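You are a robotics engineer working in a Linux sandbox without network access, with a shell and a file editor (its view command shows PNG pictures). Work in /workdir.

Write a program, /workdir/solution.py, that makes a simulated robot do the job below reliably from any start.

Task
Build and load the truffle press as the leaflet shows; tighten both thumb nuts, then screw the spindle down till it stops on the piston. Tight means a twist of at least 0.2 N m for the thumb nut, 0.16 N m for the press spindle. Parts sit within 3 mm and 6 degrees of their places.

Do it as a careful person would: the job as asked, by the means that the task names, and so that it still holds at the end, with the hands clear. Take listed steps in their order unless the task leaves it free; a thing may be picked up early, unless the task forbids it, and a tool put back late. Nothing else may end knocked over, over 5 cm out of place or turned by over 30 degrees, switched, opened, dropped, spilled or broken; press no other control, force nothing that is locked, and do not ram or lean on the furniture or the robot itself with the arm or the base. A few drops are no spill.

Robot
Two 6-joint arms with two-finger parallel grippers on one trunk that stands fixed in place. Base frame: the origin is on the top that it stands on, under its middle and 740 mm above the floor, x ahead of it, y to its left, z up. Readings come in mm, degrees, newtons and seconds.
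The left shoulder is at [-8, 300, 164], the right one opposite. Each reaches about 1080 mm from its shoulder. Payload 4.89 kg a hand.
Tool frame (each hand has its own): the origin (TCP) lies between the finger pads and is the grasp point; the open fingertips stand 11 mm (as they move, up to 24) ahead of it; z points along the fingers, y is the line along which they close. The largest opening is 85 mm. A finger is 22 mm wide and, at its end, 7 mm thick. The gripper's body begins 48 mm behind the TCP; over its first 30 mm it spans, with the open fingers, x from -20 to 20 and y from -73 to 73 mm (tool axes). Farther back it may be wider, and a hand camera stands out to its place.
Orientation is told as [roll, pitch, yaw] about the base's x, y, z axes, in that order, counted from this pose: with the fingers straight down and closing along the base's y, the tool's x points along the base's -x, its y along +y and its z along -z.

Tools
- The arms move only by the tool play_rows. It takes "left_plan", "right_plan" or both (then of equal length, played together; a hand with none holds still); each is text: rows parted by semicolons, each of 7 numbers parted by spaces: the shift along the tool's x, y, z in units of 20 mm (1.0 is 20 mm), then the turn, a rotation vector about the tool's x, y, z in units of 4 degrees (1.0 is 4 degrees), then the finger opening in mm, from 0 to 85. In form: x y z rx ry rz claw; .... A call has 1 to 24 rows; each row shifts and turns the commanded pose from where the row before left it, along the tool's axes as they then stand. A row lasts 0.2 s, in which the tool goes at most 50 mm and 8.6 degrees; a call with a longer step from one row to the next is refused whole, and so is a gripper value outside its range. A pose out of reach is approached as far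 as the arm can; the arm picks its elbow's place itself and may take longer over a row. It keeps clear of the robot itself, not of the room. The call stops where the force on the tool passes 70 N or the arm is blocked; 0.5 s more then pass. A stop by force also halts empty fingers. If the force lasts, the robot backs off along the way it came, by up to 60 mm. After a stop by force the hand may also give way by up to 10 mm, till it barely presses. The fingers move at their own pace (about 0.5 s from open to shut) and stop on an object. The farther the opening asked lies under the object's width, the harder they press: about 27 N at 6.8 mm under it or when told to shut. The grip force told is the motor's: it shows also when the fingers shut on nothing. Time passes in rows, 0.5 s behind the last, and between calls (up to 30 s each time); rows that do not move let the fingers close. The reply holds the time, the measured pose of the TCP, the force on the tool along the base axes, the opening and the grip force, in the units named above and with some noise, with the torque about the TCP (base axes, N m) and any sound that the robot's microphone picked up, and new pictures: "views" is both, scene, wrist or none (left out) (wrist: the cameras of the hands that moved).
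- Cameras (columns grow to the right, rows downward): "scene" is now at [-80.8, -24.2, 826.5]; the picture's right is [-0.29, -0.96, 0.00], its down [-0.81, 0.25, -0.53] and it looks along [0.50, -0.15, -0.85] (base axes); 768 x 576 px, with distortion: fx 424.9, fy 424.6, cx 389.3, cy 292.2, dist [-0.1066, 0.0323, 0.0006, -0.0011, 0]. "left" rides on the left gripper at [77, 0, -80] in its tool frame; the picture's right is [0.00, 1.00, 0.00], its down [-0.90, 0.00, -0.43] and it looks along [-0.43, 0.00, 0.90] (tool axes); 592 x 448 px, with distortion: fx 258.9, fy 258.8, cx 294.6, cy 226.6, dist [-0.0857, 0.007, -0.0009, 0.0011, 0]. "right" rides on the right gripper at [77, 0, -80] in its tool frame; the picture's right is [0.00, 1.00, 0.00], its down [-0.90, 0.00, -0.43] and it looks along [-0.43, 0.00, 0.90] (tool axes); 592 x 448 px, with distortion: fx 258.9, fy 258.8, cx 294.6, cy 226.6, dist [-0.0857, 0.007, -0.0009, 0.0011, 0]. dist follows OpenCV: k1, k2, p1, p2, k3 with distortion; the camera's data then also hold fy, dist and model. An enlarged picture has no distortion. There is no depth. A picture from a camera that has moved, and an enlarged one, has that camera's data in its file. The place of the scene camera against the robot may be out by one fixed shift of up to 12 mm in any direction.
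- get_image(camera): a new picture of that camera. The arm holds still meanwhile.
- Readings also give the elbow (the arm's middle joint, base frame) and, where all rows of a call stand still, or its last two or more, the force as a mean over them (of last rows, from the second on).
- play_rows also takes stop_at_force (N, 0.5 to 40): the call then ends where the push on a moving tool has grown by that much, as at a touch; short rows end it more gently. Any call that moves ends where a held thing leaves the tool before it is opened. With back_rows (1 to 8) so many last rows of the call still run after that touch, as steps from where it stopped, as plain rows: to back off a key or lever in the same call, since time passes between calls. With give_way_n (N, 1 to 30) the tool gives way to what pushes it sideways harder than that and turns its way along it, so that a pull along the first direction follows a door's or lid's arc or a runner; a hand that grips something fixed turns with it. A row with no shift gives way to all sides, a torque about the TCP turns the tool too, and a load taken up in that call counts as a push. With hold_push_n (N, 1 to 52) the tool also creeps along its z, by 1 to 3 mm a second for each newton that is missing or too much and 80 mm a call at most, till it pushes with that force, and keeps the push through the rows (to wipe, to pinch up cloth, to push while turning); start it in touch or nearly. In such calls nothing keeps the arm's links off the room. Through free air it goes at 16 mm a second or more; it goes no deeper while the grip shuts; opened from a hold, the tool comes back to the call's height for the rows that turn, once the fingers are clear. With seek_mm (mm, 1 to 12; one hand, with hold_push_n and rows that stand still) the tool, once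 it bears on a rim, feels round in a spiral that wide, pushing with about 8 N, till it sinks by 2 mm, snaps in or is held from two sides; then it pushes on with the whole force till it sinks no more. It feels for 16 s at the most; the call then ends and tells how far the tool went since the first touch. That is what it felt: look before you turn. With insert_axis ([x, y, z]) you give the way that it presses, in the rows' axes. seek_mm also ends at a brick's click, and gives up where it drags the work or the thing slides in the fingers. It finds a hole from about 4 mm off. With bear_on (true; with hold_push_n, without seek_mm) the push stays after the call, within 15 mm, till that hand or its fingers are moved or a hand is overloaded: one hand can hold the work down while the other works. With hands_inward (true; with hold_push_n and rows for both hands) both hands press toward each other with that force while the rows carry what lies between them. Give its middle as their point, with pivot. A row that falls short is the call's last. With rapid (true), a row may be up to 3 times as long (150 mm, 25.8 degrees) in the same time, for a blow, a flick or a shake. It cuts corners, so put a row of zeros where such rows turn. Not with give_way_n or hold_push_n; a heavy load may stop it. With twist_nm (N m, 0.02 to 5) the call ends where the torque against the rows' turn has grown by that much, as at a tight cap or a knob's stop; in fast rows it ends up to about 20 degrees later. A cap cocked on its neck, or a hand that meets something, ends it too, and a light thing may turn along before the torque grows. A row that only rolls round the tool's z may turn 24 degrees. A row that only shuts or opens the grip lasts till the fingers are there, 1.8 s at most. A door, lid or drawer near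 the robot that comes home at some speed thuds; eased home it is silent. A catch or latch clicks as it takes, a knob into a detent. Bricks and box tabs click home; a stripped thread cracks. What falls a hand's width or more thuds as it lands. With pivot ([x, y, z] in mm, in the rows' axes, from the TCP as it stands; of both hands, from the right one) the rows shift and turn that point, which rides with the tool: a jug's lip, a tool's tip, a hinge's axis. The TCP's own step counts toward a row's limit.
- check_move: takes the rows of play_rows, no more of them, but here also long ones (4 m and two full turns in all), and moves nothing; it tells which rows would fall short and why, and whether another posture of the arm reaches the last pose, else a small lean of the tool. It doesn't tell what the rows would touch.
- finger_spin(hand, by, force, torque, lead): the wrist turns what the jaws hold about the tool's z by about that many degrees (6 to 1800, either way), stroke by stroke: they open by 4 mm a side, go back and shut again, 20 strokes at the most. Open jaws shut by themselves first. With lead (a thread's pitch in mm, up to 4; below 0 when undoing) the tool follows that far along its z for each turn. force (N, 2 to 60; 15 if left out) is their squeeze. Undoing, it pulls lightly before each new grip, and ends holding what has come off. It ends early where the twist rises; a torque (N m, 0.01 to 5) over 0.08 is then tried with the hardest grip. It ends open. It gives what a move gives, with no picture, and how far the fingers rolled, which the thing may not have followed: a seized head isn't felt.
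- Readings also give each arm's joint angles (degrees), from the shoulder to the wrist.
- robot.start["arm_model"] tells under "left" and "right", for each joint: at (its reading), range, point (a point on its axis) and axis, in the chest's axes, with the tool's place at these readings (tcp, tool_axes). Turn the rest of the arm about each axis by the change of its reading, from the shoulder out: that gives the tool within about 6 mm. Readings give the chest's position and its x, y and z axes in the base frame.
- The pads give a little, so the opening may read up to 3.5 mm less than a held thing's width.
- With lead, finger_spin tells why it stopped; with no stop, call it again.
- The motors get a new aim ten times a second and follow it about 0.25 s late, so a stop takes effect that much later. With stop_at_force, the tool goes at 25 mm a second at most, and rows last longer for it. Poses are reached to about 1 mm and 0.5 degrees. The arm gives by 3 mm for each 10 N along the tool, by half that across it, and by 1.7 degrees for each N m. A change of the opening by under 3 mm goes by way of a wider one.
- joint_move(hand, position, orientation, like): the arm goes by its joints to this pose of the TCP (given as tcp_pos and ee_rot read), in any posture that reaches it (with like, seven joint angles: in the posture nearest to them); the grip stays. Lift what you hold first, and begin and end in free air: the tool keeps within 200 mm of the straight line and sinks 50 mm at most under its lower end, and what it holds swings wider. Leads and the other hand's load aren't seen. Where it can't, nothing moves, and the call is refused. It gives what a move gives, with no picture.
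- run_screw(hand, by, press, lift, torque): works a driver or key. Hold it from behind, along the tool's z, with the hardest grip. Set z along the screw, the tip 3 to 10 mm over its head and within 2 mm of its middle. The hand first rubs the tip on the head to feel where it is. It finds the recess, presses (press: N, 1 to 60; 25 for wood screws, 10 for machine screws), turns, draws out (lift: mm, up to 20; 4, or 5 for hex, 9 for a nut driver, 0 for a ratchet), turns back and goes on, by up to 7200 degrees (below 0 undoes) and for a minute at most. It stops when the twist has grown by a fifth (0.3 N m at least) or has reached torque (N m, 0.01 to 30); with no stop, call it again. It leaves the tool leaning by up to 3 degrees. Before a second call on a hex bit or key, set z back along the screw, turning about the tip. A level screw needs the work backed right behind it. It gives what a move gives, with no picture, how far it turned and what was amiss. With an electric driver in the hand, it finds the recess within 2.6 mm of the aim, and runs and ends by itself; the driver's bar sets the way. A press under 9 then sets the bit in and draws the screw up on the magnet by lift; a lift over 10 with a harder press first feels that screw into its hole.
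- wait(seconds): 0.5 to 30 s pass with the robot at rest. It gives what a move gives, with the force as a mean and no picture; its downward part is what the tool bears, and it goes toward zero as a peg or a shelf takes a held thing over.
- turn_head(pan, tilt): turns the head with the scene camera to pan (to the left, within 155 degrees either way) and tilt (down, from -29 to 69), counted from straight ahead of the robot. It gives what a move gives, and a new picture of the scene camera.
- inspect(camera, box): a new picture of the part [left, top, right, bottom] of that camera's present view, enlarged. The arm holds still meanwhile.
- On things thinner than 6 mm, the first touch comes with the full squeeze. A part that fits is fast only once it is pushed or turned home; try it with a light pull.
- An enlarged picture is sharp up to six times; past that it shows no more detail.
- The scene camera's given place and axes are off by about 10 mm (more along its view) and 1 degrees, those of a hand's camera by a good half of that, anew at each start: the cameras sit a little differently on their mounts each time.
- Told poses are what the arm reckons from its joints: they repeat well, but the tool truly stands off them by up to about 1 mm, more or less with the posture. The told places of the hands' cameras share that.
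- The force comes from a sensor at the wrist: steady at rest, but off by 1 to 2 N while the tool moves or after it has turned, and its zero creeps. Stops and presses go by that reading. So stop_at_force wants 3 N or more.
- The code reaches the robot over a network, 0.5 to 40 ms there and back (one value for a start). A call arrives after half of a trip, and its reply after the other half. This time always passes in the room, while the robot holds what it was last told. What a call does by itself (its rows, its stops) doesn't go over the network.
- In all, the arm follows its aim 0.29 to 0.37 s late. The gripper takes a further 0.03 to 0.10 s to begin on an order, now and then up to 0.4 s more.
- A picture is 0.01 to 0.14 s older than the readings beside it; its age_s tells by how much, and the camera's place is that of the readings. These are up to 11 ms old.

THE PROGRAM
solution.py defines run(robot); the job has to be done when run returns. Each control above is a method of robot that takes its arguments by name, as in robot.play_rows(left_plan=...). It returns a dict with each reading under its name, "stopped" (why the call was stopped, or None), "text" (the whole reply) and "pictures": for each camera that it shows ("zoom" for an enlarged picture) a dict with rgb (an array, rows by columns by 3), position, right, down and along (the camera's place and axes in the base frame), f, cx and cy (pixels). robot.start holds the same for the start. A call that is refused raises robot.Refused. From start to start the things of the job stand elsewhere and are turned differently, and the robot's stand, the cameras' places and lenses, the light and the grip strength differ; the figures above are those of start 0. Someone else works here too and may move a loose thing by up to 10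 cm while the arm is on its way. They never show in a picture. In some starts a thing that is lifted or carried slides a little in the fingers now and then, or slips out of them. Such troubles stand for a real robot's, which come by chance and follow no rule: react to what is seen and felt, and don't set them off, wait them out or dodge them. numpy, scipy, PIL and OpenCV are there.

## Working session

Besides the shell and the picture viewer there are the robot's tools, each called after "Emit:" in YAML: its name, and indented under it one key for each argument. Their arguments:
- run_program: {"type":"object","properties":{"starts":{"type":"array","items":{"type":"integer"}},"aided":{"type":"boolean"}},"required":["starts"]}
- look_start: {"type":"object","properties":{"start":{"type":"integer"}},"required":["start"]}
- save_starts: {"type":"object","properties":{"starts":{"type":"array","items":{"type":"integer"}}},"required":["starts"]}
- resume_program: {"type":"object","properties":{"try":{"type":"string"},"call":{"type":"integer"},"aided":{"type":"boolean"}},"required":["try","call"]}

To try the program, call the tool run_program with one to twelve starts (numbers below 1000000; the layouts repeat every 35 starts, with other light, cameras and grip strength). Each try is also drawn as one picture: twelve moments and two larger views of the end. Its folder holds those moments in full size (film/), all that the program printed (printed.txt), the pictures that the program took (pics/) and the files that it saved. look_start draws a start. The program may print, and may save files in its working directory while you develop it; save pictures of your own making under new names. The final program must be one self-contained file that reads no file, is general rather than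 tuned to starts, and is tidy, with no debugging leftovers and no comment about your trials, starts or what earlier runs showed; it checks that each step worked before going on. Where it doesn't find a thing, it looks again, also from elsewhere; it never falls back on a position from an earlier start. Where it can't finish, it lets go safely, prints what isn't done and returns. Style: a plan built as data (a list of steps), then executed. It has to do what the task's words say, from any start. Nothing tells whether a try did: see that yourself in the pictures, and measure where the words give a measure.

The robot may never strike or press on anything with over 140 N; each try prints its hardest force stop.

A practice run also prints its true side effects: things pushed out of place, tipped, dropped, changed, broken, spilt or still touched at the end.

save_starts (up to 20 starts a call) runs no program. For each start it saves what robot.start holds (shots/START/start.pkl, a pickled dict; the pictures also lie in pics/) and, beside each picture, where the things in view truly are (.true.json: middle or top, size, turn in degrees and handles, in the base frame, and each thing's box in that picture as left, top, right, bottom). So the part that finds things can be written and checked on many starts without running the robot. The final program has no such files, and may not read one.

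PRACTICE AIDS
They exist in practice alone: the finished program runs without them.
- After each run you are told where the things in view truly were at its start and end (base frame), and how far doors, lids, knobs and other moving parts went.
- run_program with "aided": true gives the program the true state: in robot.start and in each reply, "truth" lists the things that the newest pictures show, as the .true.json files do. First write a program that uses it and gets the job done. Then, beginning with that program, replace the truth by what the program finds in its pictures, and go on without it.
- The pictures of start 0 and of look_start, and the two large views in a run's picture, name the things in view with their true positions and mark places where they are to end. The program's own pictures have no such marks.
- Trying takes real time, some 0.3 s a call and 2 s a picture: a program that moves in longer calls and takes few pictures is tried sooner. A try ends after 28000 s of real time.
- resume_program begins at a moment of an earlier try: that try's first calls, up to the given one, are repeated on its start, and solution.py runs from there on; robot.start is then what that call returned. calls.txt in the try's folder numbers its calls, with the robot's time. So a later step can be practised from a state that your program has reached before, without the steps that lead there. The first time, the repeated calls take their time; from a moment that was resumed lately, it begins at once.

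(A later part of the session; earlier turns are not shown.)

Emit:
run_program:
  starts: [162,167,173,174,165,150]

```text
start 162: the program ran to its end; ended at 1462 s after 607 calls; force stops 0; side effects: none; picture: runs/042_start162/film.png
truly, at the start (base frame, mm): press frame middle [390.0, -255.0, 95.0], turned -90.0 degrees; catch cup middle [102.0, -226.0, 13.0], turned -155.0 degrees; die holder middle [396.0, -107.0, 9.0], turned -10.0 degrees; brass die middle [271.0, -129.0, 8.0], turned 19.0 degrees; press barrel middle [381.0, -461.0, 40.0], turned -146.0 degrees; chilled paste roll middle [570.0, 10.0, 29.0], turned -67.0 degrees; press piston middle [526.0, -318.0, 12.0], turned 42.0 degrees; press crossbar middle [236.0, -265.0, 7.0], turned -167.0 degrees; thumb nut middle [293.0, -447.0, 8.0], turned 63.0 degrees; thumb nut middle [519.0, -393.0, 8.0], turned 84.0 degrees; press spindle middle [236.0, -433.0, 16.0], turned -95.0 degrees; fountain auger middle [450.0, 35.0, 88.0], turned -90.0 degrees; small white board middle [523.0, -70.0, 2.0], turned -90.0 degrees; leaflet middle [687.0, -254.0, 133.0], turned -90.0 degrees; auger holder middle [450.0, 35.0, 30.0], turned -90.0 degrees; gift box lid middle [430.0, -735.0, 30.0], turned -90.0 degrees
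truly, at the end (base frame, mm): press frame middle [390.0, -255.0, 95.0], turned -90.0 degrees; catch cup middle [390.0, -255.0, 29.0], turned 18.0 degrees; die holder middle [390.0, -254.0, 65.0], turned 90.0 degrees; press barrel middle [391.0, -254.0, 104.0], turned -56.0 degrees; chilled paste roll middle [390.0, -256.0, 105.0], turned 22.0 degrees; press piston middle [391.0, -255.0, 146.0], turned 92.0 degrees; press crossbar middle [390.0, -254.0, 173.0], turned -90.0 degrees; thumb nut middle [389.0, -307.0, 188.0], turned -141.0 degrees; thumb nut middle [390.0, -203.0, 188.0], turned 144.0 degrees; press spindle middle [390.0, -254.0, 205.0], turned -99.0 degrees; fountain base middle [353.0, 270.0, 41.0], turned -90.0 degrees; fountain tower middle [428.0, 135.0, 70.0], turned -90.0 degrees; leaflet middle [689.0, 270.0, 133.0], turned -90.0 degrees; spindle holder middle [460.0, -425.0, 20.0], turned -90.0 degrees; small fountain tier middle [265.0, 150.0, 13.0], turned -90.0 degrees; leaflet middle [687.0, -254.0, 133.0], turned -90.0 degrees
Done: left hand out of the way
Done: parts found
Done: frame within reach
Trouble: something is in the way of the fingers at the cup
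Done: catch cup in the ring
Trouble: what the hand held has slipped out
Done: die holder over the posts
Done: die in its holder
Done: barrel on the die
Done: paste roll in the barrel
Done: piston on the roll
Done: crossbar on the posts
Trouble: what the hand held has slipped out
Done: first thumb nut on its stud
Done: first thumb nut tight
Done: second thumb nut on its stud
Done: second thumb nut tight
Done: spindle in the crossbar
Done: spindle down on the piston

start 167: the program ran to its end; ended at 1303 s after 499 calls; force stops 0; side effects: none; picture: runs/042_start167/film.png
truly, at the start (base frame, mm): press frame middle [390.0, -455.0, 95.0], turned -90.0 degrees; catch cup middle [318.0, -626.0, 13.0], turned -163.0 degrees; die holder middle [504.0, -386.0, 9.0], turned -95.0 degrees; brass die middle [291.0, -304.0, 8.0], turned 18.0 degrees; press barrel middle [495.0, -512.0, 40.0], turned -35.0 degrees; chilled paste roll middle [546.0, -182.0, 29.0], turned -161.0 degrees; press piston middle [285.0, -472.0, 12.0], turned 87.0 degrees; press crossbar middle [79.0, -586.0, 7.0], turned 44.0 degrees; thumb nut middle [191.0, -384.0, 8.0], turned 180.0 degrees; thumb nut middle [257.0, -535.0, 8.0], turned -89.0 degrees; press spindle middle [204.0, -689.0, 16.0], turned 72.0 degrees; fountain auger middle [450.0, -165.0, 88.0], turned -90.0 degrees; fountain tower middle [428.0, -65.0, 70.0], turned -90.0 degrees; auger holder middle [450.0, -165.0, 30.0], turned -90.0 degrees; fountain base middle [353.0, 70.0, 41.0], turned -90.0 degrees; leaflet middle [689.0, 70.0, 133.0], turned -90.0 degrees
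truly, at the end (base frame, mm): press frame middle [389.0, -454.0, 95.0], turned -90.0 degrees; catch cup middle [389.0, -454.0, 29.0], turned -47.0 degrees; die holder middle [389.0, -455.0, 65.0], turned -90.0 degrees; brass die middle [389.0, -455.0, 68.0], turned 135.0 degrees; press barrel middle [389.0, -454.0, 104.0], turned 28.0 degrees; chilled paste roll middle [391.0, -453.0, 105.0], turned -78.0 degrees; press piston middle [389.0, -454.0, 146.0], turned -74.0 degrees; press crossbar middle [389.0, -455.0, 173.0], turned 91.0 degrees; thumb nut middle [389.0, -402.0, 188.0], turned -100.0 degrees; thumb nut middle [389.0, -506.0, 188.0], turned 98.0 degrees; press spindle middle [389.0, -455.0, 205.0], turned 139.0 degrees; spindle holder middle [460.0, -625.0, 20.0], turned -90.0 degrees; fountain auger middle [450.0, -165.0, 88.0], turned -90.0 degrees; leaflet middle [690.0, -487.0, 133.0], turned -94.0 degrees
Done: left hand out of the way
Done: parts found
Done: frame within reach
Done: catch cup in the ring
Done: die holder over the posts
Trouble: the fingers missed the die
Done: die in its holder
Done: barrel on the die
Done: paste roll in the barrel
Done: piston on the roll
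Done: crossbar on the posts
Trouble: what the hand held has slipped out
Done: first thumb nut on its stud
Done: first thumb nut tight
Done: second thumb nut on its stud
Done: second thumb nut tight
Done: spindle in the crossbar
Done: spindle down on the piston

start 173: the program ran to its end; ended at 1011 s after 353 calls; force stops 0; side effects: none; picture: runs/042_start173/film.png
truly, at the start (base frame, mm): press frame middle [417.0, -213.0, 95.0], turned 103.0 degrees; catch cup middle [352.0, -63.0, 13.0], turned 39.0 degrees; die holder middle [133.0, -96.0, 9.0], turned -160.0 degrees; brass die middle [279.0, -167.0, 8.0], turned -136.0 degrees; press barrel middle [344.0, -415.0, 40.0], turned 74.0 degrees; chilled paste roll middle [551.0, -23.0, 32.0], turned -63.0 degrees; press piston middle [534.0, -226.0, 12.0], turned -82.0 degrees; press crossbar middle [471.0, -508.0, 7.0], turned -178.0 degrees; thumb nut middle [440.0, -345.0, 8.0], turned 119.0 degrees; press spindle middle [541.0, -334.0, 16.0], turned 5.0 degrees; fountain auger middle [450.0, 35.0, 88.0], turned -90.0 degrees; short card divider middle [558.0, -690.0, 15.0], turned -90.0 degrees; auger holder middle [450.0, 35.0, 30.0], turned -90.0 degrees; small white board middle [527.0, -69.0, 2.0], turned -89.0 degrees; short card divider middle [591.0, -690.0, 15.0], turned -90.0 degrees; short card divider middle [624.0, -690.0, 15.0], turned -90.0 degrees
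truly, at the end (base frame, mm): press frame middle [415.0, -213.0, 95.0], turned 104.0 degrees; catch cup middle [416.0, -212.0, 29.0], turned 116.0 degrees; die holder middle [415.0, -213.0, 65.0], turned -76.0 degrees; brass die middle [416.0, -213.0, 68.0], turned -2.0 degrees; press barrel middle [415.0, -213.0, 104.0], turned -2.0 degrees; chilled paste roll middle [415.0, -212.0, 105.0], turned 42.0 degrees; press piston middle [414.0, -213.0, 146.0], turned -25.0 degrees; press crossbar middle [415.0, -213.0, 173.0], turned -76.0 degrees; thumb nut middle [428.0, -263.0, 188.0], turned -74.0 degrees; thumb nut middle [403.0, -162.0, 188.0], turned 106.0 degrees; press spindle middle [415.0, -213.0, 205.0], turned -168.0 degrees; fountain base middle [353.0, 270.0, 41.0], turned -90.0 degrees; fountain tower middle [428.0, 135.0, 70.0], turned -90.0 degrees; fountain auger middle [450.0, 35.0, 88.0], turned -90.0 degrees; leaflet middle [689.0, 270.0, 133.0], turned -90.0 degrees; leaflet middle [694.0, -255.0, 133.0], turned -90.0 degrees
Done: left hand out of the way
Done: parts found
Done: frame within reach
Done: catch cup in the ring
Done: die holder over the posts
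Done: die in its holder
Done: barrel on the die
Done: paste roll in the barrel
Done: piston on the roll
Done: crossbar on the posts
Done: first thumb nut on its stud
Done: first thumb nut tight
Done: second thumb nut on its stud
Done: second thumb nut tight
Done: spindle in the crossbar
Done: spindle down on the piston

start 174: the program ran to its end; ended at 1239 s after 439 calls; force stops 0; side effects: none; picture: runs/042_start174/film.png
truly, at the start (base frame, mm): press frame middle [486.0, -265.0, 95.0], turned -4.0 degrees; catch cup middle [230.0, -401.0, 13.0], turned 85.0 degrees; die holder middle [382.0, -147.0, 9.0], turned -175.0 degrees; brass die middle [132.0, -162.0, 8.0], turned -50.0 degrees; press barrel middle [531.0, -440.0, 40.0], turned 171.0 degrees; chilled paste roll middle [210.0, -189.0, 29.0], turned -98.0 degrees; press piston middle [338.0, -62.0, 12.0], turned 7.0 degrees; press crossbar middle [383.0, -525.0, 7.0], turned 133.0 degrees; thumb nut middle [502.0, -360.0, 8.0], turned -137.0 degrees; thumb nut middle [306.0, -238.0, 8.0], turned 7.0 degrees; press spindle middle [332.0, -342.0, 16.0], turned -2.0 degrees; fountain auger middle [450.0, 35.0, 88.0], turned -90.0 degrees; gift box lid middle [430.0, -735.0, 30.0], turned -90.0 degrees; auger holder middle [450.0, 35.0, 30.0], turned -90.0 degrees; medium fountain tier middle [325.0, 45.0, 15.0], turned -90.0 degrees; short card divider middle [558.0, -690.0, 15.0], turned -90.0 degrees
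truly, at the end (base frame, mm): press frame middle [486.0, -265.0, 95.0], turned -4.0 degrees; catch cup middle [486.0, -265.0, 29.0], turned 34.0 degrees; die holder middle [486.0, -265.0, 65.0], turned -5.0 degrees; press barrel middle [486.0, -264.0, 104.0], turned 164.0 degrees; chilled paste roll middle [486.0, -263.0, 105.0], turned 101.0 degrees; press piston middle [486.0, -264.0, 146.0], turned 167.0 degrees; press crossbar middle [487.0, -265.0, 173.0], turned -4.0 degrees; thumb nut middle [434.0, -261.0, 188.0], turned 115.0 degrees; thumb nut middle [538.0, -269.0, 188.0], turned -112.0 degrees; press spindle middle [487.0, -265.0, 205.0], turned 79.0 degrees; fountain base middle [353.0, 270.0, 41.0], turned -90.0 degrees; leaflet middle [687.0, -241.0, 133.0], turned -91.0 degrees; fountain tower middle [428.0, 135.0, 70.0], turned -90.0 degrees; leaflet middle [689.0, 270.0, 133.0], turned -90.0 degrees; spindle holder middle [460.0, -425.0, 20.0], turned -90.0 degrees; small fountain tier middle [265.0, 150.0, 13.0], turned -90.0 degrees
Done: left hand out of the way
Done: parts found
Done: frame within reach
Trouble: what the hand held has slipped out
Done: catch cup in the ring
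Done: die holder over the posts
Done: die in its holder
Done: barrel on the die
Done: paste roll in the barrel
Done: piston on the roll
Done: crossbar on the posts
Done: first thumb nut on its stud
Done: first thumb nut tight
Done: second thumb nut on its stud
Done: second thumb nut tight
Trouble: the spindle is not where it should be
Done: spindle in the crossbar
Done: spindle down on the piston

start 165: the program ran to its end; ended at 1317 s after 493 calls; force stops 0; side effects: none; picture: runs/042_start165/film.png
truly, at the start (base frame, mm): press frame middle [390.0, -455.0, 95.0], turned -90.0 degrees; catch cup middle [171.0, -539.0, 13.0], turned -157.0 degrees; die holder middle [218.0, -427.0, 9.0], turned 172.0 degrees; brass die middle [297.0, -592.0, 8.0], turned -86.0 degrees; press barrel middle [424.0, -304.0, 40.0], turned -41.0 degrees; chilled paste roll middle [276.0, -308.0, 29.0], turned -60.0 degrees; press piston middle [215.0, -633.0, 12.0], turned 166.0 degrees; press crossbar middle [520.0, -474.0, 7.0], turned 151.0 degrees; thumb nut middle [200.0, -348.0, 8.0], turned 71.0 degrees; thumb nut middle [353.0, -662.0, 8.0], turned -148.0 degrees; press spindle middle [460.0, -723.0, 16.0], turned -118.0 degrees; fountain tower middle [428.0, -65.0, 70.0], turned -90.0 degrees; fountain auger middle [450.0, -165.0, 88.0], turned -90.0 degrees; fountain base middle [353.0, 70.0, 41.0], turned -90.0 degrees; gift box lid middle [430.0, -935.0, 30.0], turned -90.0 degrees; small fountain tier middle [265.0, -50.0, 13.0], turned -90.0 degrees
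truly, at the end (base frame, mm): press frame middle [390.0, -454.0, 95.0], turned -90.0 degrees; catch cup middle [389.0, -454.0, 29.0], turned 92.0 degrees; die holder middle [389.0, -454.0, 65.0], turned 90.0 degrees; brass die middle [389.0, -454.0, 68.0], turned 35.0 degrees; press barrel middle [390.0, -454.0, 104.0], turned 39.0 degrees; chilled paste roll middle [392.0, -453.0, 105.0], turned 39.0 degrees; press piston middle [390.0, -454.0, 146.0], turned -105.0 degrees; press crossbar middle [390.0, -455.0, 173.0], turned 90.0 degrees; thumb nut middle [389.0, -402.0, 188.0], turned -14.0 degrees; thumb nut middle [390.0, -506.0, 188.0], turned -83.0 degrees; press spindle middle [390.0, -455.0, 205.0], turned 28.0 degrees; spindle holder middle [460.0, -625.0, 20.0], turned -90.0 degrees; fountain auger middle [450.0, -165.0, 88.0], turned -90.0 degrees; leaflet middle [694.0, -455.0, 133.0], turned -90.0 degrees
Done: left hand out of the way
Done: parts found
Done: frame within reach
Done: catch cup in the ring
Done: die holder over the posts
Done: die in its holder
Done: barrel on the die
Done: paste roll in the barrel
Done: piston on the roll
Done: crossbar on the posts
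Done: first thumb nut on its stud
Done: first thumb nut tight
Done: second thumb nut on its stud
Done: second thumb nut tight
Trouble: the spindle does not sit right
Done: spindle in the crossbar
Done: spindle down on the piston

start 150: the program ran to its end; ended at 1103 s after 388 calls; force stops 0; side effects: none; picture: runs/042_start150/film.png
truly, at the start (base frame, mm): press frame middle [496.0, -496.0, 95.0], turned -176.0 degrees; catch cup middle [331.0, -476.0, 13.0], turned -23.0 degrees; die holder middle [315.0, -265.0, 9.0], turned 179.0 degrees; brass die middle [421.0, -356.0, 8.0], turned -55.0 degrees; press barrel middle [322.0, -353.0, 40.0], turned -98.0 degrees; chilled paste roll middle [526.0, -291.0, 33.0], turned -92.0 degrees; press piston middle [178.0, -651.0, 12.0], turned 55.0 degrees; press crossbar middle [347.0, -658.0, 7.0], turned -31.0 degrees; thumb nut middle [216.0, -423.0, 8.0], turned -79.0 degrees; thumb nut middle [231.0, -474.0, 8.0], turned -106.0 degrees; press spindle middle [503.0, -638.0, 23.0], turned -124.0 degrees; fountain auger middle [450.0, -165.0, 88.0], turned -90.0 degrees; fountain tower middle [428.0, -65.0, 70.0], turned -90.0 degrees; auger holder middle [450.0, -165.0, 30.0], turned -90.0 degrees; medium fountain tier middle [325.0, -155.0, 15.0], turned -90.0 degrees; fountain base middle [353.0, 70.0, 41.0], turned -90.0 degrees
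truly, at the end (base frame, mm): press frame middle [495.0, -495.0, 95.0], turned -176.0 degrees; catch cup middle [496.0, -495.0, 29.0], turned -28.0 degrees; die holder middle [495.0, -495.0, 65.0], turned -176.0 degrees; brass die middle [495.0, -496.0, 68.0], turned -154.0 degrees; press barrel middle [494.0, -495.0, 104.0], turned -95.0 degrees; chilled paste roll middle [495.0, -497.0, 105.0], turned -96.0 degrees; press piston middle [494.0, -495.0, 146.0], turned 59.0 degrees; press crossbar middle [496.0, -494.0, 173.0], turned 3.0 degrees; thumb nut middle [443.0, -498.0, 188.0], turned 154.0 degrees; thumb nut middle [547.0, -492.0, 188.0], turned -13.0 degrees; press spindle middle [496.0, -494.0, 205.0], turned 65.0 degrees; leaflet middle [694.0, -455.0, 133.0], turned -90.0 degrees; spindle holder middle [480.0, -648.0, 20.0], turned -98.0 degrees; small white board middle [537.0, -309.0, 2.0], turned -82.0 degrees
Done: left hand out of the way
Done: parts found
Done: frame within reach
Done: catch cup in the ring
Done: die holder over the posts
Trouble: the fingers missed the die
Done: die in its holder
Done: barrel on the die
Done: paste roll in the barrel
Done: piston on the roll
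Done: crossbar on the posts
Done: first thumb nut on its stud
Done: first thumb nut tight
Done: second thumb nut on its stud
Done: second thumb nut tight
Done: spindle in the crossbar
Done: spindle down on the piston
```

View /workdir/runs/042_start174/film.png

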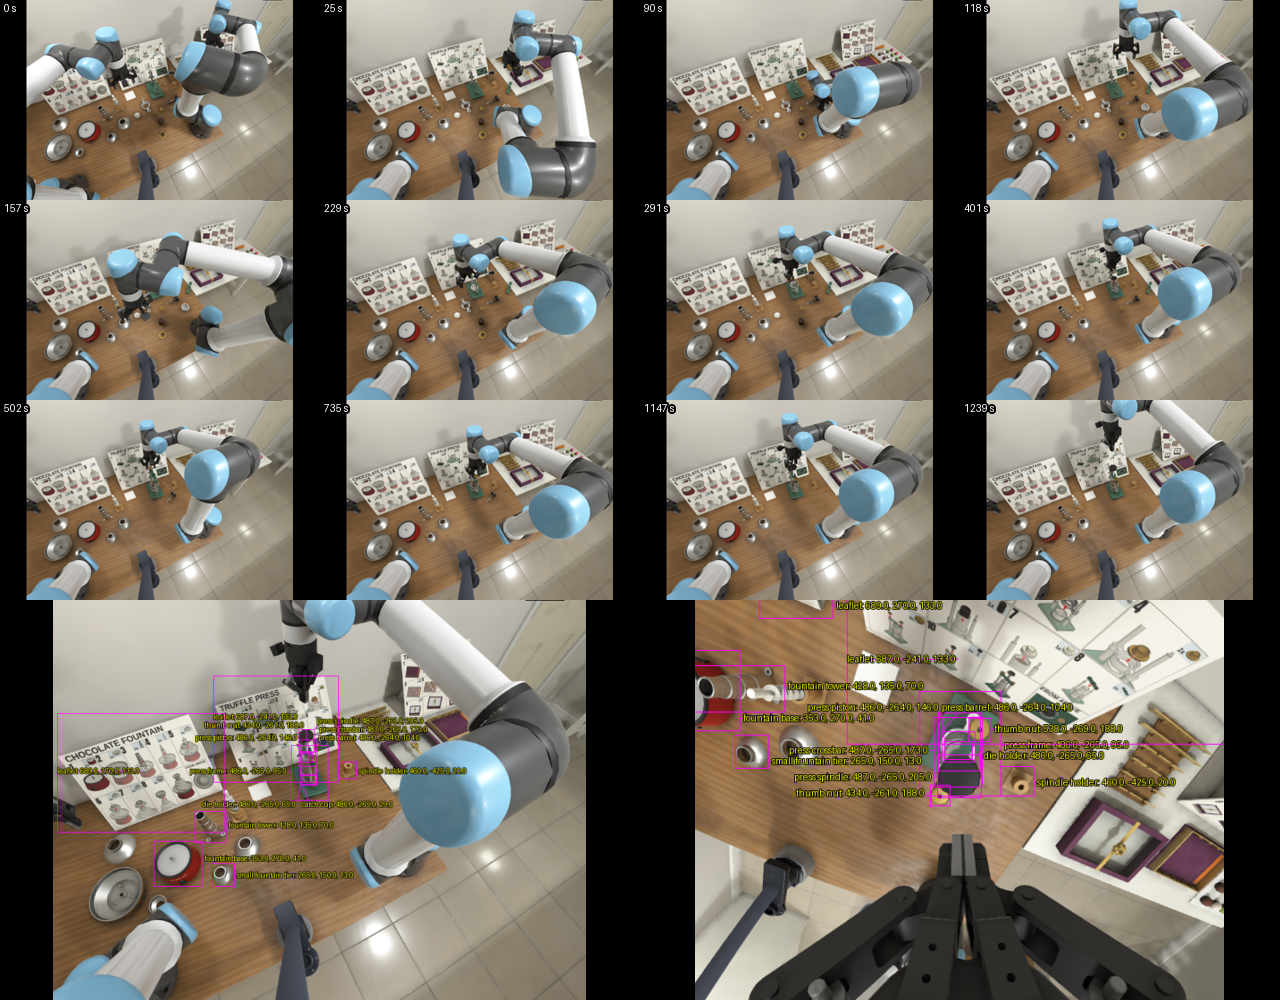

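```bash
cd /workdir; cat dev/00_head.py dev/40_job.py | head -330
```

```text
"""Build and load the truffle press.

The right hand does the work.  Its camera finds the parts by fitting their edges, every
part is measured again in the fingers, and every fit is felt with the wrist's force sensor.
Lengths are in mm, angles in degrees, forces in N.  A pose is a 4 x 4 matrix.
"""
import copy
import itertools
from collections import namedtuple
from functools import lru_cache

import cv2
import numpy as np
from numpy.linalg import inv as inverse
from scipy import ndimage
from scipy.spatial.transform import Rotation


class Trouble(Exception):
    """A step did not work as it should."""


# ---------------------------------------------------------------- poses

UP = np.array([0.0, 0.0, 1.0])
FINGERS_DOWN = np.diag([-1.0, 1.0, -1.0, 1.0])


def shift(x=0.0, y=0.0, z=0.0):
    pose = np.eye(4)
    pose[:3, 3] = x, y, z
    return pose


def turn(x=0.0, y=0.0, z=0.0):
    """The turn by this rotation vector."""
    pose = np.eye(4)
    pose[:3, :3] = cv2.Rodrigues(np.radians([x, y, z]))[0]
    return pose


def step(six):
    """A shift and then a turn, given as six numbers."""
    pose = turn(*six[3:])
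    pose[:3, 3] = six[:3]
    return pose


def difference(a, b):
    """The six numbers of the step from pose a to pose b, in a's axes."""
    change = inverse(a) @ b
    return np.r_[change[:3, 3], Rotation.from_matrix(change[:3, :3]).as_rotvec(degrees=True)]


def apply(pose, points):
    return np.asarray(points, float) @ pose[:3, :3].T + pose[:3, 3]


def origin(pose):
    return pose[:3, 3].copy()


def heading(pose):
    return np.degrees(np.arctan2(pose[1, 0], pose[0, 0]))


def lean(pose):
    """How far the pose's z axis is off the upright."""
    return np.degrees(np.arccos(np.clip(pose[2, 2], -1, 1)))


def wrap(angle):
    return (angle + 180) % 360 - 180


def length(vectors):
    return np.linalg.norm(vectors, axis=-1)


def unit(vectors):
    return vectors / np.maximum(length(vectors), 1e-9)[..., None]


def around(count):
    """Evenly spread level unit vectors."""
    angle = np.arange(count) * 2 * np.pi / count
    return np.c_[np.cos(angle), np.sin(angle), np.zeros(count)]


def between(a, b, most=45.0, most_turn=8.0):
    """Poses on the straight way from a to b, in steps no longer than given."""
    change = difference(a, b)
    count = int(np.ceil(max(length(change[:3]) / most, length(change[3:]) / most_turn, 1e-6)))
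    return [a @ step(change * (i + 1) / count) for i in range(count)]


# ---------------------------------------------------------------- handling things

# Places for looking over the table, as swing of the arm, reach of the wrist and roll of the hand.
LOOKOUTS = ((-120, 260, -60), (-88, 205, -70), (-50, 400, -80), (-38, 390, -165), (-30, 190, -120), (-7, 375, -165),
            (2, 230, 0), (20, 280, 110), (34, 520, 165), (31, 475, 60), (50, 355, 40))
MORE_LOOKOUTS = ((-75, 420, -150), (-20, 560, -120), (15, 600, -100), (55, 560, -150), (45, 640, 90))
LOOK_ROUND = ((220, -140), (220, -20), (220, 100), (420, 160), (420, 40), (420, -80))
LOOKOUT_HEIGHT = 330.0

# The share of a thing's edges that a close look must show: to settle it at once, and to count at all.
CLEAR_SIGHT, LEAST_SIGHT = 0.62, 0.36

# What a step may end with: a check that failed, or a picture that the sums can make nothing of.
MISHAPS = (Trouble, ValueError, LookupError, cv2.error)


class Handler:
    """The right arm, what it knows of the table, and what it holds."""

    def __init__(self, robot):
        self.robot, self.arm, self.bench = robot, Arm(robot, "right"), Bench()
        self.load = self.hold = None

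    # -------- getting about

    def carried(self):
        """The load where the hand has it now."""
        return self.load.at(self.arm.pose @ self.hold.held)

    def travel(self, goal, opening=None, then=()):
        """Goes to that tool pose, if there is a clear way and the arm can go on from there; tells whether it went."""
        points = laden(self.hold, self.load) if self.load else gripper(round(max(opening, self.arm.opening))).skin
        for rise, rest in itertools.islice(ways(self.bench, self.arm.aim, goal, points, self.bench.but(self.load)), 6):
            if self.arm.reaches(rise + rest + list(then)):
                if opening is not None and abs(opening - self.arm.claw) > 1:
                    self.arm.follow(rise, rest=0)
                    self.arm.claw, rise = opening, []
                self.approach(rise + rise[-1:] + rest, points)
                return True
        return False

    def approach(self, poses, points, rest=3):
        """Runs through the poses, but feels its way down where these points on the tool might meet something unknown."""
        unsure = len(list(itertools.takewhile(lambda tool: risk(self.bench, tool, points) > 2, poses[::-1])))
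        self.arm.follow(poses[:len(poses) - unsure], rest)
        if unsure and self.arm.feel(poses[-1], 5, 6):
            raise Trouble("something is in the hand's way")

    def withdraw(self, by):
        self.arm.move(backed(self.arm.aim, by), 12)

    # -------- looking

    def get_ready(self):
        """Takes the left arm out of the way, and sees roughly where the frame is before the right one swings."""
        left = Arm(self.robot, "left")
        left.move(raised(left.aim, 340), rest=1)
        left.move(shift(380, 400, 340) @ FINGERS_DOWN, rest=0)
        picture = left.ask("get_image", camera="scene")["pictures"]["scene"]
        survey = Survey([View(picture, Camera(picture, np.eye(4)), np.eye(4))])
        self.bench.things = [Thing(Shape([tube(0, 190, 80)]), survey.likely("frame", 0, 1)[0][1].pose)]

    def look_from(self, lookouts):
        """Pictures from those of the lookouts that the arm can get to, beginning at the nearer end."""
        return [self.arm.look() for swing, reach, roll in lookouts[::1 if posture(self.arm.aim)[0] < 0 else -1]
                if self.travel(tool_pose([swing, reach, LOOKOUT_HEIGHT, 0, 90, roll]), 85)]

    def survey(self, thorough=False):
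        """Looks over the whole table; from more places if told to, if a part is missing or if the frame bars the swing."""
        views = self.look_from(LOOKOUTS)
        if len(views) < 8:
            views = self.look_from([(posture(self.arm.aim)[0], reach, roll) for reach, roll in LOOK_ROUND]) or views
            if not views:
                raise Trouble("there is no way to look over the table")
            if not self.arm.camera.calibrated:
                self.bench.calibrate_by_frame(views)
            views += self.look_from(LOOKOUTS)
        if not thorough:
            self.bench.take_in(views, thorough=False)
        if thorough or any(map(self.bench.missing, GRIPS)):
            self.bench.take_in(views + self.look_from(MORE_LOOKOUTS), thorough=True)

    def measure(self, thing, leeways, others, about=None, either_way_up=False):
        """The thing's pose from a close look; each further leeway is tried only if the one before doesn't do."""
        view, best = self.arm.zoom(thing.skin, max(leeways[0][:3]) + 4), Fit(thing.pose, LEAST_SIGHT - 0.05, [])
        for leeway in leeways:
            found = locate(view, thing, leeway, others, about)
            best = found if found.support > best.support + 0.05 else best
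            if best.support > CLEAR_SIGHT:
                break
        if either_way_up:
            found = locate(view, turned_over(thing), leeways[0], others, about)
            # A nut's underside shows nearly all the edges of its top too, so a draw means that it is upside down.
            bonus = (thing.kind == "nut") * (0.15 if standing(thing) else -0.15)
            best = found if found.support + bonus > max(best.support + 0.03, CLEAR_SIGHT - 0.07) else best
        if not best.marks:
            self.bench.doubt(thing)
            raise Trouble(f"the {thing.kind} is not where it should be")
        return best.pose

    def measure_resting(self, thing):
        yaw = 6 * (thing.kind in LONG)
        if on_its_side(thing):
            return self.measure(thing, [(8, 1.5, 10, 14, 8, 0)], self.bench.but(thing), thing.pose @ thing.shape.belly)
        top = thing.pose @ shift(z=thing.shape.height * standing(thing))
        leeways = [(10, 10, 0, 0, 0, yaw)] + [(4, 4, 5, 12, 12, yaw / 4)] * (not thing.seated)
        return self.measure(thing, leeways, self.bench.but(thing), top, not thing.seated and 180 in KINDS[thing.kind][2])

    def measure_load(self):
        """Sees how the load truly sits between the pads."""
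        yaw = 6 * (self.load.kind in LONG)
        pose = self.measure(self.carried(), [(6, 1.5, 8, 1.5, 10, yaw), (14, 1.5, 14, 1.5, 24, yaw)], [], self.arm.pose)
        self.hold = self.hold._replace(held=inverse(self.arm.pose) @ pose)

    def felt_height(self, thing, foot):
        """Feels with the shut fingertips how much higher the thing stands than with its foot at that height."""
        on_top = shift(0, thing.shape.bore + 1 if thing.shape.bore > 7 else 0, thing.shape.height + tip_ahead(0) + 2)
        grasp = self.hover(grasps(self.bench, thing, [(0.0, Hold(0, inverse(on_top @ FINGERS_DOWN), 0.0))]), 22)
        if not grasp:
            raise Trouble(f"the {thing.kind} can't be felt for")
        level = foot + thing.shape.height + tip_ahead(0)
        self.arm.grip(0)
        self.arm.feel(shift(z=level - 8 - self.arm.aim[2, 3]) @ self.arm.aim, 2.5, 4)
        height = self.arm.pose[2, 3] - level
        self.withdraw(30)
        return height

    # -------- taking and putting down

    def hover(self, options, height):
        """Goes that far short of the first of these grasps that the arm can get to, and returns it."""
        for grasp in options[:16]:
            if self.travel(backed(grasp.tool, height), grasp.opening) and self.arm.can_move(grasp.tool):
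                return grasp
        return None

    def grip(self, thing, options):
        """Shuts the fingers on the thing by one of these grasps, and returns its hold."""
        grasp = self.hover(options, HOVER)
        if not grasp:
            return None
        pose = self.measure_resting(thing)
        tool, thing.pose = pose @ inverse(thing.pose) @ grasp.tool, pose
        if length(difference(grasp.tool, tool)[3:]) > 90:
            return None
        if pose_cost(self.bench, tool, grasp.opening, thing) == np.inf or not self.arm.can_move(tool):
            self.bench.shunned_poses.append(tool)
            return None
        over = thing.skin[:, 2].max() + 12 - hand(tool, grasp.opening).skin[:, 2].min()
        self.approach(between(self.arm.aim, backed(tool, min(over, HOVER)), 22), gripper(round(grasp.opening)).skin, 1)
        if self.arm.feel(tool, 4, 6):
            if self.arm.pose[2, 3] - tool[2, 3] > 4:
                raise Trouble(f"something is in the way of the fingers at the {thing.kind}")
            self.withdraw(1.5)
        self.arm.grip(0)
        if abs(self.arm.opening - grasp.hold.width) > 3.5:
            self.arm.grip(grasp.opening)
            self.bench.doubt(thing)
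            raise Trouble(f"the fingers missed the {thing.kind}")
        return grasp.hold

    def take(self, thing, options):
        self.hold = self.grip(thing, options)
        self.load = thing if self.hold else None
        if self.load and under_shoulder(self.arm.aim):
            self.withdraw(HOVER)
        return bool(self.load)

    def bring(self, goals, height, last_resorts=()):
        """Takes the load to that height over the best of the goals (cost, pose); tells which it was."""
        for goal in [pose for _, pose in ranked_goals(self.bench, self.load, self.hold, goals)[:8]] + list(last_resorts):
            tool = goal @ inverse(self.hold.held)
            if self.travel(backed(tool, height), then=[tool]):
                return goal
        raise Trouble(f"there is no way to bring the {self.load.kind} there")

    def let_go(self):
        thing, self.load = self.load, None
        self.arm.grip(release_opening(self.hold))
        self.withdraw(45)
        return thing

    def set_down(self):
        """Puts the load on a free spot of the table, or else back where it was."""
        goal = self.bring(table_goals(self.bench.gaps(self.load), self.load, self.hold), HOVER, [self.load.pose])
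        tool = goal @ inverse(self.hold.held)
        if not self.arm.feel(backed(tool, 15), 5, 8):
            self.arm.feel(shift(z=-8 * (self.load.at(goal).skin[:, 2].min() < 4)) @ tool, 2.5, 4)
        if self.arm.pose[2, 3] - tool[2, 3] > 16:
            self.bench.block(self.load.at(goal))
            raise Trouble(f"something is under the {self.load.kind}")
        thing = self.let_go()
        thing.pose = goal @ turn(z=180 * (goal[2, 1] < -0.9))
        # What was let go askew has to be found again; the barrel lies still, and no picture would tell its ends apart.
        if lean(goal) > 3 and not (thing.kind == "barrel" and lean(goal) > 85):
            self.survey()

    def shift_aside(self, thing):
        """Moves a thing to where it is easier to grip, and turns it towards the upright; tells whether it could.

        The close look may rule out the first choice of grasp, so it chooses once more after that.
        """
        gaps = self.bench.gaps(thing)
        for _ in range(2):
            options = carries(self.bench, thing, any_holds(thing), lambda hold: table_goals(gaps, thing, hold))
            if self.take(thing, options):
                self.set_down()
                return True
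        return False

    def push_clear(self, thing):
        """Pushes a loose thing out into the open, or over if it is on edge, and finds it again; tells whether it could."""
        push = not thing.seated and self.hover(pushes(self.bench, thing), HOVER)
        if push:
            self.measure_resting(thing)
            if self.arm.feel(push.tool, 5, 5) and self.arm.pose[2, 3] - push.tool[2, 3] > 5:
                raise Trouble(f"something is in the way of the fingers behind the {thing.kind}")
            self.arm.feel(shift(*push.by + UP) @ self.arm.aim, 5, 8)
            self.withdraw(HOVER)
            self.survey()
        return bool(push)

    def make_way(self, thing):
        """Shifts one of the parts that keep the hand from this thing, or else pushes the thing itself clear."""
        if not any(map(self.shift_aside, blockers(self.bench, thing, any_holds(thing)))) and not self.push_clear(thing):
            if not grasps(self.bench, thing, any_holds(thing)):
                self.bench.doubt(thing)
            raise Trouble(f"the hand can't get at the {thing.kind}")

    def fetch(self, kind, goals):
        """Picks up such a part so that it can go to one of the goals."""
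        def take_as_it_lies(thing, dearest):
            options = carries(self.bench, thing, working_holds(thing), lambda hold: goals)
            return self.take(thing, [grasp for grasp in options if grasp.cost < dearest + 30 * (kind == "spindle")])
```

```bash
cd /workdir; cat dev/00_head.py dev/40_job.py | tail -n +331; cat dev/90_run.py
```

```text
        for patience in (12, 40, np.inf, np.inf):
            loose = self.bench.find(kind, False)
            if not loose:
                raise Trouble(f"the {kind} is not to be seen")
            if patience == 12 and self.bench.mishaps_at(loose[0]) > 2 and self.push_clear(loose[0]):
                continue
            if any(take_as_it_lies(thing, patience) for thing in loose):
                return
            if not self.shift_aside(loose[0]):
                if any(take_as_it_lies(thing, np.inf) for thing in loose):
                    return
                self.make_way(loose[0])
        raise Trouble(f"the {kind} can't be gripped as it must be")

    # -------- getting out of trouble

    def free_hand(self):
        if self.arm.opening < 2:
            self.load = None
        if self.load:
            self.set_down()
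        elif self.arm.pose[2, 3] < LOOKOUT_HEIGHT:
            here = self.arm.aim
            outward = shift(*HOVER * (UP + unit((origin(here) - FOOT) * [1, 1, 0]))) @ here
            for goal in itertools.islice(filter(self.arm.can_move, (backed(here, HOVER), outward)), 1):
                self.arm.move(goal, 12)

    def lower_here(self):
        """The last resort with a load: straight down till something bears it."""
        if self.load:
            self.arm.feel(shift(z=-self.carried().skin[:, 2].min() - 5) @ self.arm.aim, 5, 5)
            self.let_go()

    def attempt(self, action, details):
        """Does a step; after any trouble it frees the hand, looks over the table again and tries anew."""
        for failures in range(10):
            try:
                if failures:
                    self.free_hand()
                    self.survey(thorough=failures > 1)
                return action(self, *details)
            except MISHAPS as trouble:
                reason = str(trouble)
                print("Trouble:", reason)
                self.bench.shunned_poses.append(self.arm.aim)
        raise Trouble(reason)

    def stand_clear(self):
        """Leaves the hand empty and well above everything."""
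        for action in (self.free_hand, self.lower_here, lambda: self.arm.move(raised(self.arm.aim, 400), 25)):
            try:
                action()
            except MISHAPS as trouble:
                print("Trouble:", trouble)


# ---------------------------------------------------------------- building the press

# Where a part goes: the part that guides it, its place along the line of the posts, and the heights of its foot:
# where it enters, where it is let go, how much higher than that is still in, where it then rests, and where it ends.
Seat = namedtuple("Seat", "kind guide x entry release slack rest end")

OVER_PRESS = 207.0


class Builder(Handler):
    """The steps of the job."""

    unsure_seat = None

    def place_frame(self):
        """Moves the frame if it stands where the hand can't come down on it; what lies in its way goes first."""
        for _ in range(8):
            self.bench.kept_clear = []
            if in_reach(self.bench.frame.pose):
                return
            self.bench.kept_clear, parts = frame_path(self.bench)
            if not parts:
                self.carry_frame(self.bench.kept_clear)
            elif not any(map(self.shift_aside, parts)):
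                self.make_way(parts[0])
        raise Trouble("the frame can't be brought within reach")

    def carry_frame(self, path):
        """Lifts the frame by a post, just off the table, and takes it slowly along that path."""
        frame = self.bench.frame
        options = [grasp for grasp in grasps(self.bench, frame, any_holds(frame)) if can_lead(self.bench, grasp, path)]
        self.hold = self.grip(frame, options)
        if not self.hold:
            return self.make_way(frame)
        try:
            if not self.arm.feel(shift(z=20) @ self.arm.aim, 2.5, 30):
                self.arm.feel(shift(z=20) @ path[-1].pose @ inverse(self.hold.held), 5, 12)
            self.arm.feel(shift(z=-28) @ self.arm.aim, 2.5, 12)
        finally:
            self.arm.grip(release_opening(self.hold) + 12)
        self.withdraw(HOVER)
        self.bench.set_frame(path[-1].pose)
        return self.survey()

    def seat_pose(self, seat, height):
        return self.bench.frame.pose @ shift(seat.x, 0, height)

    def occupant(self, seat):
        """The part that is known to be in that seat, or None."""
        place = origin(self.seat_pose(seat, seat.rest))
        return next((thing for thing in self.bench.find(seat.kind, True) if length(origin(thing.pose) - place) < 25), None)

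    def measure_press(self, kind):
        """Sees where that part of the press truly is."""
        thing = self.bench.find(kind, True)[0]
        others = [other for other in self.bench.press if other is not thing] + ([self.carried()] if self.load else [])
        pose = self.measure(thing, [(10, 10, 0, 0, 0, 6 * (kind in LONG))], others)
        self.bench.set_frame(pose @ inverse(thing.pose) @ self.bench.frame.pose)

    def insert(self, seat):
        """Fetches a part, lines it up over its seat and lowers it in."""
        goals = [(0, self.seat_pose(seat, seat.release) @ turn(z=spin))
                 for spin in range(0, 360, 180 if seat.kind in LONG else 10)]
        self.fetch(seat.kind, goals)
        goal = inverse(self.bench.frame.pose) @ self.bring(goals, OVER_PRESS - seat.release)
        for _ in range(3):
            self.measure_load()
            self.measure_press(seat.guide)
            part = self.bench.frame.pose @ goal
            if seat.kind not in LONG:
                part = part @ turn(z=heading(inverse(part) @ self.carried().pose))
            tool = part @ inverse(self.hold.held)
            if room(tool, gripper(round(self.hold.width)).skin, self.bench.but(self.load)) < -3:
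                raise Trouble(f"the {seat.kind} has slid too far in the fingers")
            self.arm.move(shift(z=OVER_PRESS - seat.release) @ tool, 4, rest=1)
            if self.feed(tool, seat):
                return
            self.arm.move(shift(z=OVER_PRESS - seat.release) @ tool, 8)
        raise Trouble(f"the {seat.kind} does not go in")

    def feed(self, tool, seat):
        """Lowers the load to that tool pose, feeling round where it catches; tells whether it got there."""
        entry = shift(z=seat.entry - seat.release + 4) @ tool
        if self.arm.feel(entry, 5, 10) and self.arm.pose[2, 3] > entry[2, 3] + 2:
            return False
        self.arm.settle(entry)
        for seeks in range(3):
            if seeks:
                self.arm.seek()
            self.arm.feel(shift(z=min(tool[2, 3] - 4 - self.arm.aim[2, 3], 0)) @ self.arm.aim, 1.8, 8)
            if self.arm.pose[2, 3] - tool[2, 3] < seat.slack:
                return True
        return False

    def sits(self, thing, seat, low, high):
        """Looks where the part is.  It counts as seated if its foot is between those heights of the seat."""
        expected = thing.at(self.seat_pose(seat, (low + high) / 2))
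        leeways = [(3, 3, 6 + (high - low) / 2, 1.5, 1.5, 0), (5, 5, 14, 8, 8, 0)]
        thing.pose = self.measure(expected, leeways, [other for other in self.bench.press if other is not thing])
        goal = self.seat_pose(seat, np.clip(thing.pose[2, 3], low, high))
        off = difference(goal @ thing.shape.belly, thing.pose @ thing.shape.belly)
        thing.seated = length(off[:2]) < 5 and abs(off[2]) < 6 and length(off[3:]) < 5
        if thing.seated:
            thing.pose = goal
        return thing.seated

    def look_in_seat(self, seat):
        """Looks and feels anew what the seat holds; a part that is there but sits askew counts as loose."""
        self.bench.things = self.bench.but(self.occupant(seat))
        thing = Thing(SHAPES[seat.kind], self.seat_pose(seat, seat.release), seat.kind)
        self.bench.things.insert(0, thing)
        if not self.hover(grasps(self.bench, thing, upright_holds(seat.kind)), 50):
            raise Trouble("there is no way to look into the press")
        try:
            self.sits(thing, seat, seat.end, seat.rest)
            there = self.felt_height(thing, seat.end) > -3.5
        except Trouble:
            there = False
        if not there:
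            self.bench.things.remove(thing)

    def put_in(self, seat):
        if seat is self.unsure_seat or self.bench.missing(seat.kind):
            self.look_in_seat(seat)
        if not self.occupant(seat):
            self.insert(seat)
            self.unsure_seat = seat
            if not self.sits(self.let_go(), seat, seat.rest, seat.rest):
                raise Trouble(f"the {seat.kind} does not sit right")
        self.unsure_seat = None

    def screw_home(self, seat, pitch, torque):
        """Turns the part from above till it is tight, proves the twist with a slow turn, and feels how far down it is."""
        if seat is self.unsure_seat:
            self.put_in(seat)
        thing, self.unsure_seat = self.occupant(seat), seat
        if not self.grip(thing, grasps(self.bench, thing, upright_holds(seat.kind))):
            raise Trouble(f"the {seat.kind} can't be gripped from above")
        tight = False
        for _ in range(6):
            turned, risen = self.arm.spin(900, pitch, torque)
            thing.pose = shift(z=-min(pitch * turned / 360, thing.pose[2, 3] - seat.end)) @ thing.pose
            if risen or turned < 850:
                self.arm.grip(0)
                tight = self.arm.meets_twist(0.8 * torque)
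            if tight:
                break
        self.arm.grip(GRIPS[seat.kind][0] + 14)
        self.withdraw(45)
        if not tight:
            raise Trouble(f"the {seat.kind} does not get tight")
        if abs(self.felt_height(thing, seat.end)) > 2.7:
            raise Trouble(f"the {seat.kind} has not gone all the way down")
        thing.pose, self.unsure_seat = self.seat_pose(seat, seat.end), None


# ---------------------------------------------------------------- the plan

NUTS = [Seat("nut", "crossbar", x, 190, 185.4, 2.6, 185.4, 180) for x in POSTS]
SPINDLE = Seat("spindle", "crossbar", 0, 180, 173, 3.5, 173, 158)

# Each step: what it brings about, how it is done, and with what.  A thread is given by its pitch and a twist in N m.
PLAN = [
    ("left hand out of the way", Builder.get_ready),
    ("parts found", Builder.survey),
    ("frame within reach", Builder.place_frame),
    ("catch cup in the ring", Builder.put_in, Seat("cup", "frame", 0, 20, 16, 2, 16, 16)),
    ("die holder over the posts", Builder.put_in, Seat("holder", "frame", 0, 166, 56, 3, 56, 56)),
    ("die in its holder", Builder.put_in, Seat("die", "holder", 0, 74, 68.5, 1.5, 60, 60)),
    ("barrel on the die", Builder.put_in, Seat("barrel", "holder", 0, 76, 64, 3, 64, 64)),
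    ("paste roll in the barrel", Builder.put_in, Seat("roll", "barrel", 0, 144, 105, 10, 76, 76)),
    ("piston on the roll", Builder.put_in, Seat("piston", "barrel", 0, 144, 134, 4, 134, 134)),
    ("crossbar on the posts", Builder.put_in, Seat("crossbar", "frame", 0, 190, 166, 3, 166, 166)),
    ("first thumb nut on its stud", Builder.put_in, NUTS[0]),
    ("first thumb nut tight", Builder.screw_home, NUTS[0], 0.8, 0.3),
    ("second thumb nut on its stud", Builder.put_in, NUTS[1]),
    ("second thumb nut tight", Builder.screw_home, NUTS[1], 0.8, 0.3),
    ("spindle in the crossbar", Builder.put_in, SPINDLE),
    ("spindle down on the piston", Builder.screw_home, SPINDLE, 3, 0.25),
]


def run(robot):
    builder = Builder(robot)
    for done, (name, action, *details) in enumerate(PLAN):
        try:
            builder.attempt(action, details)
        except Trouble as trouble:
            print(f"Giving up, as {trouble}. Not done:", "; ".join(name for name, *_ in PLAN[done:]))
            break
        print("Done:", name)
    builder.stand_clear()
```

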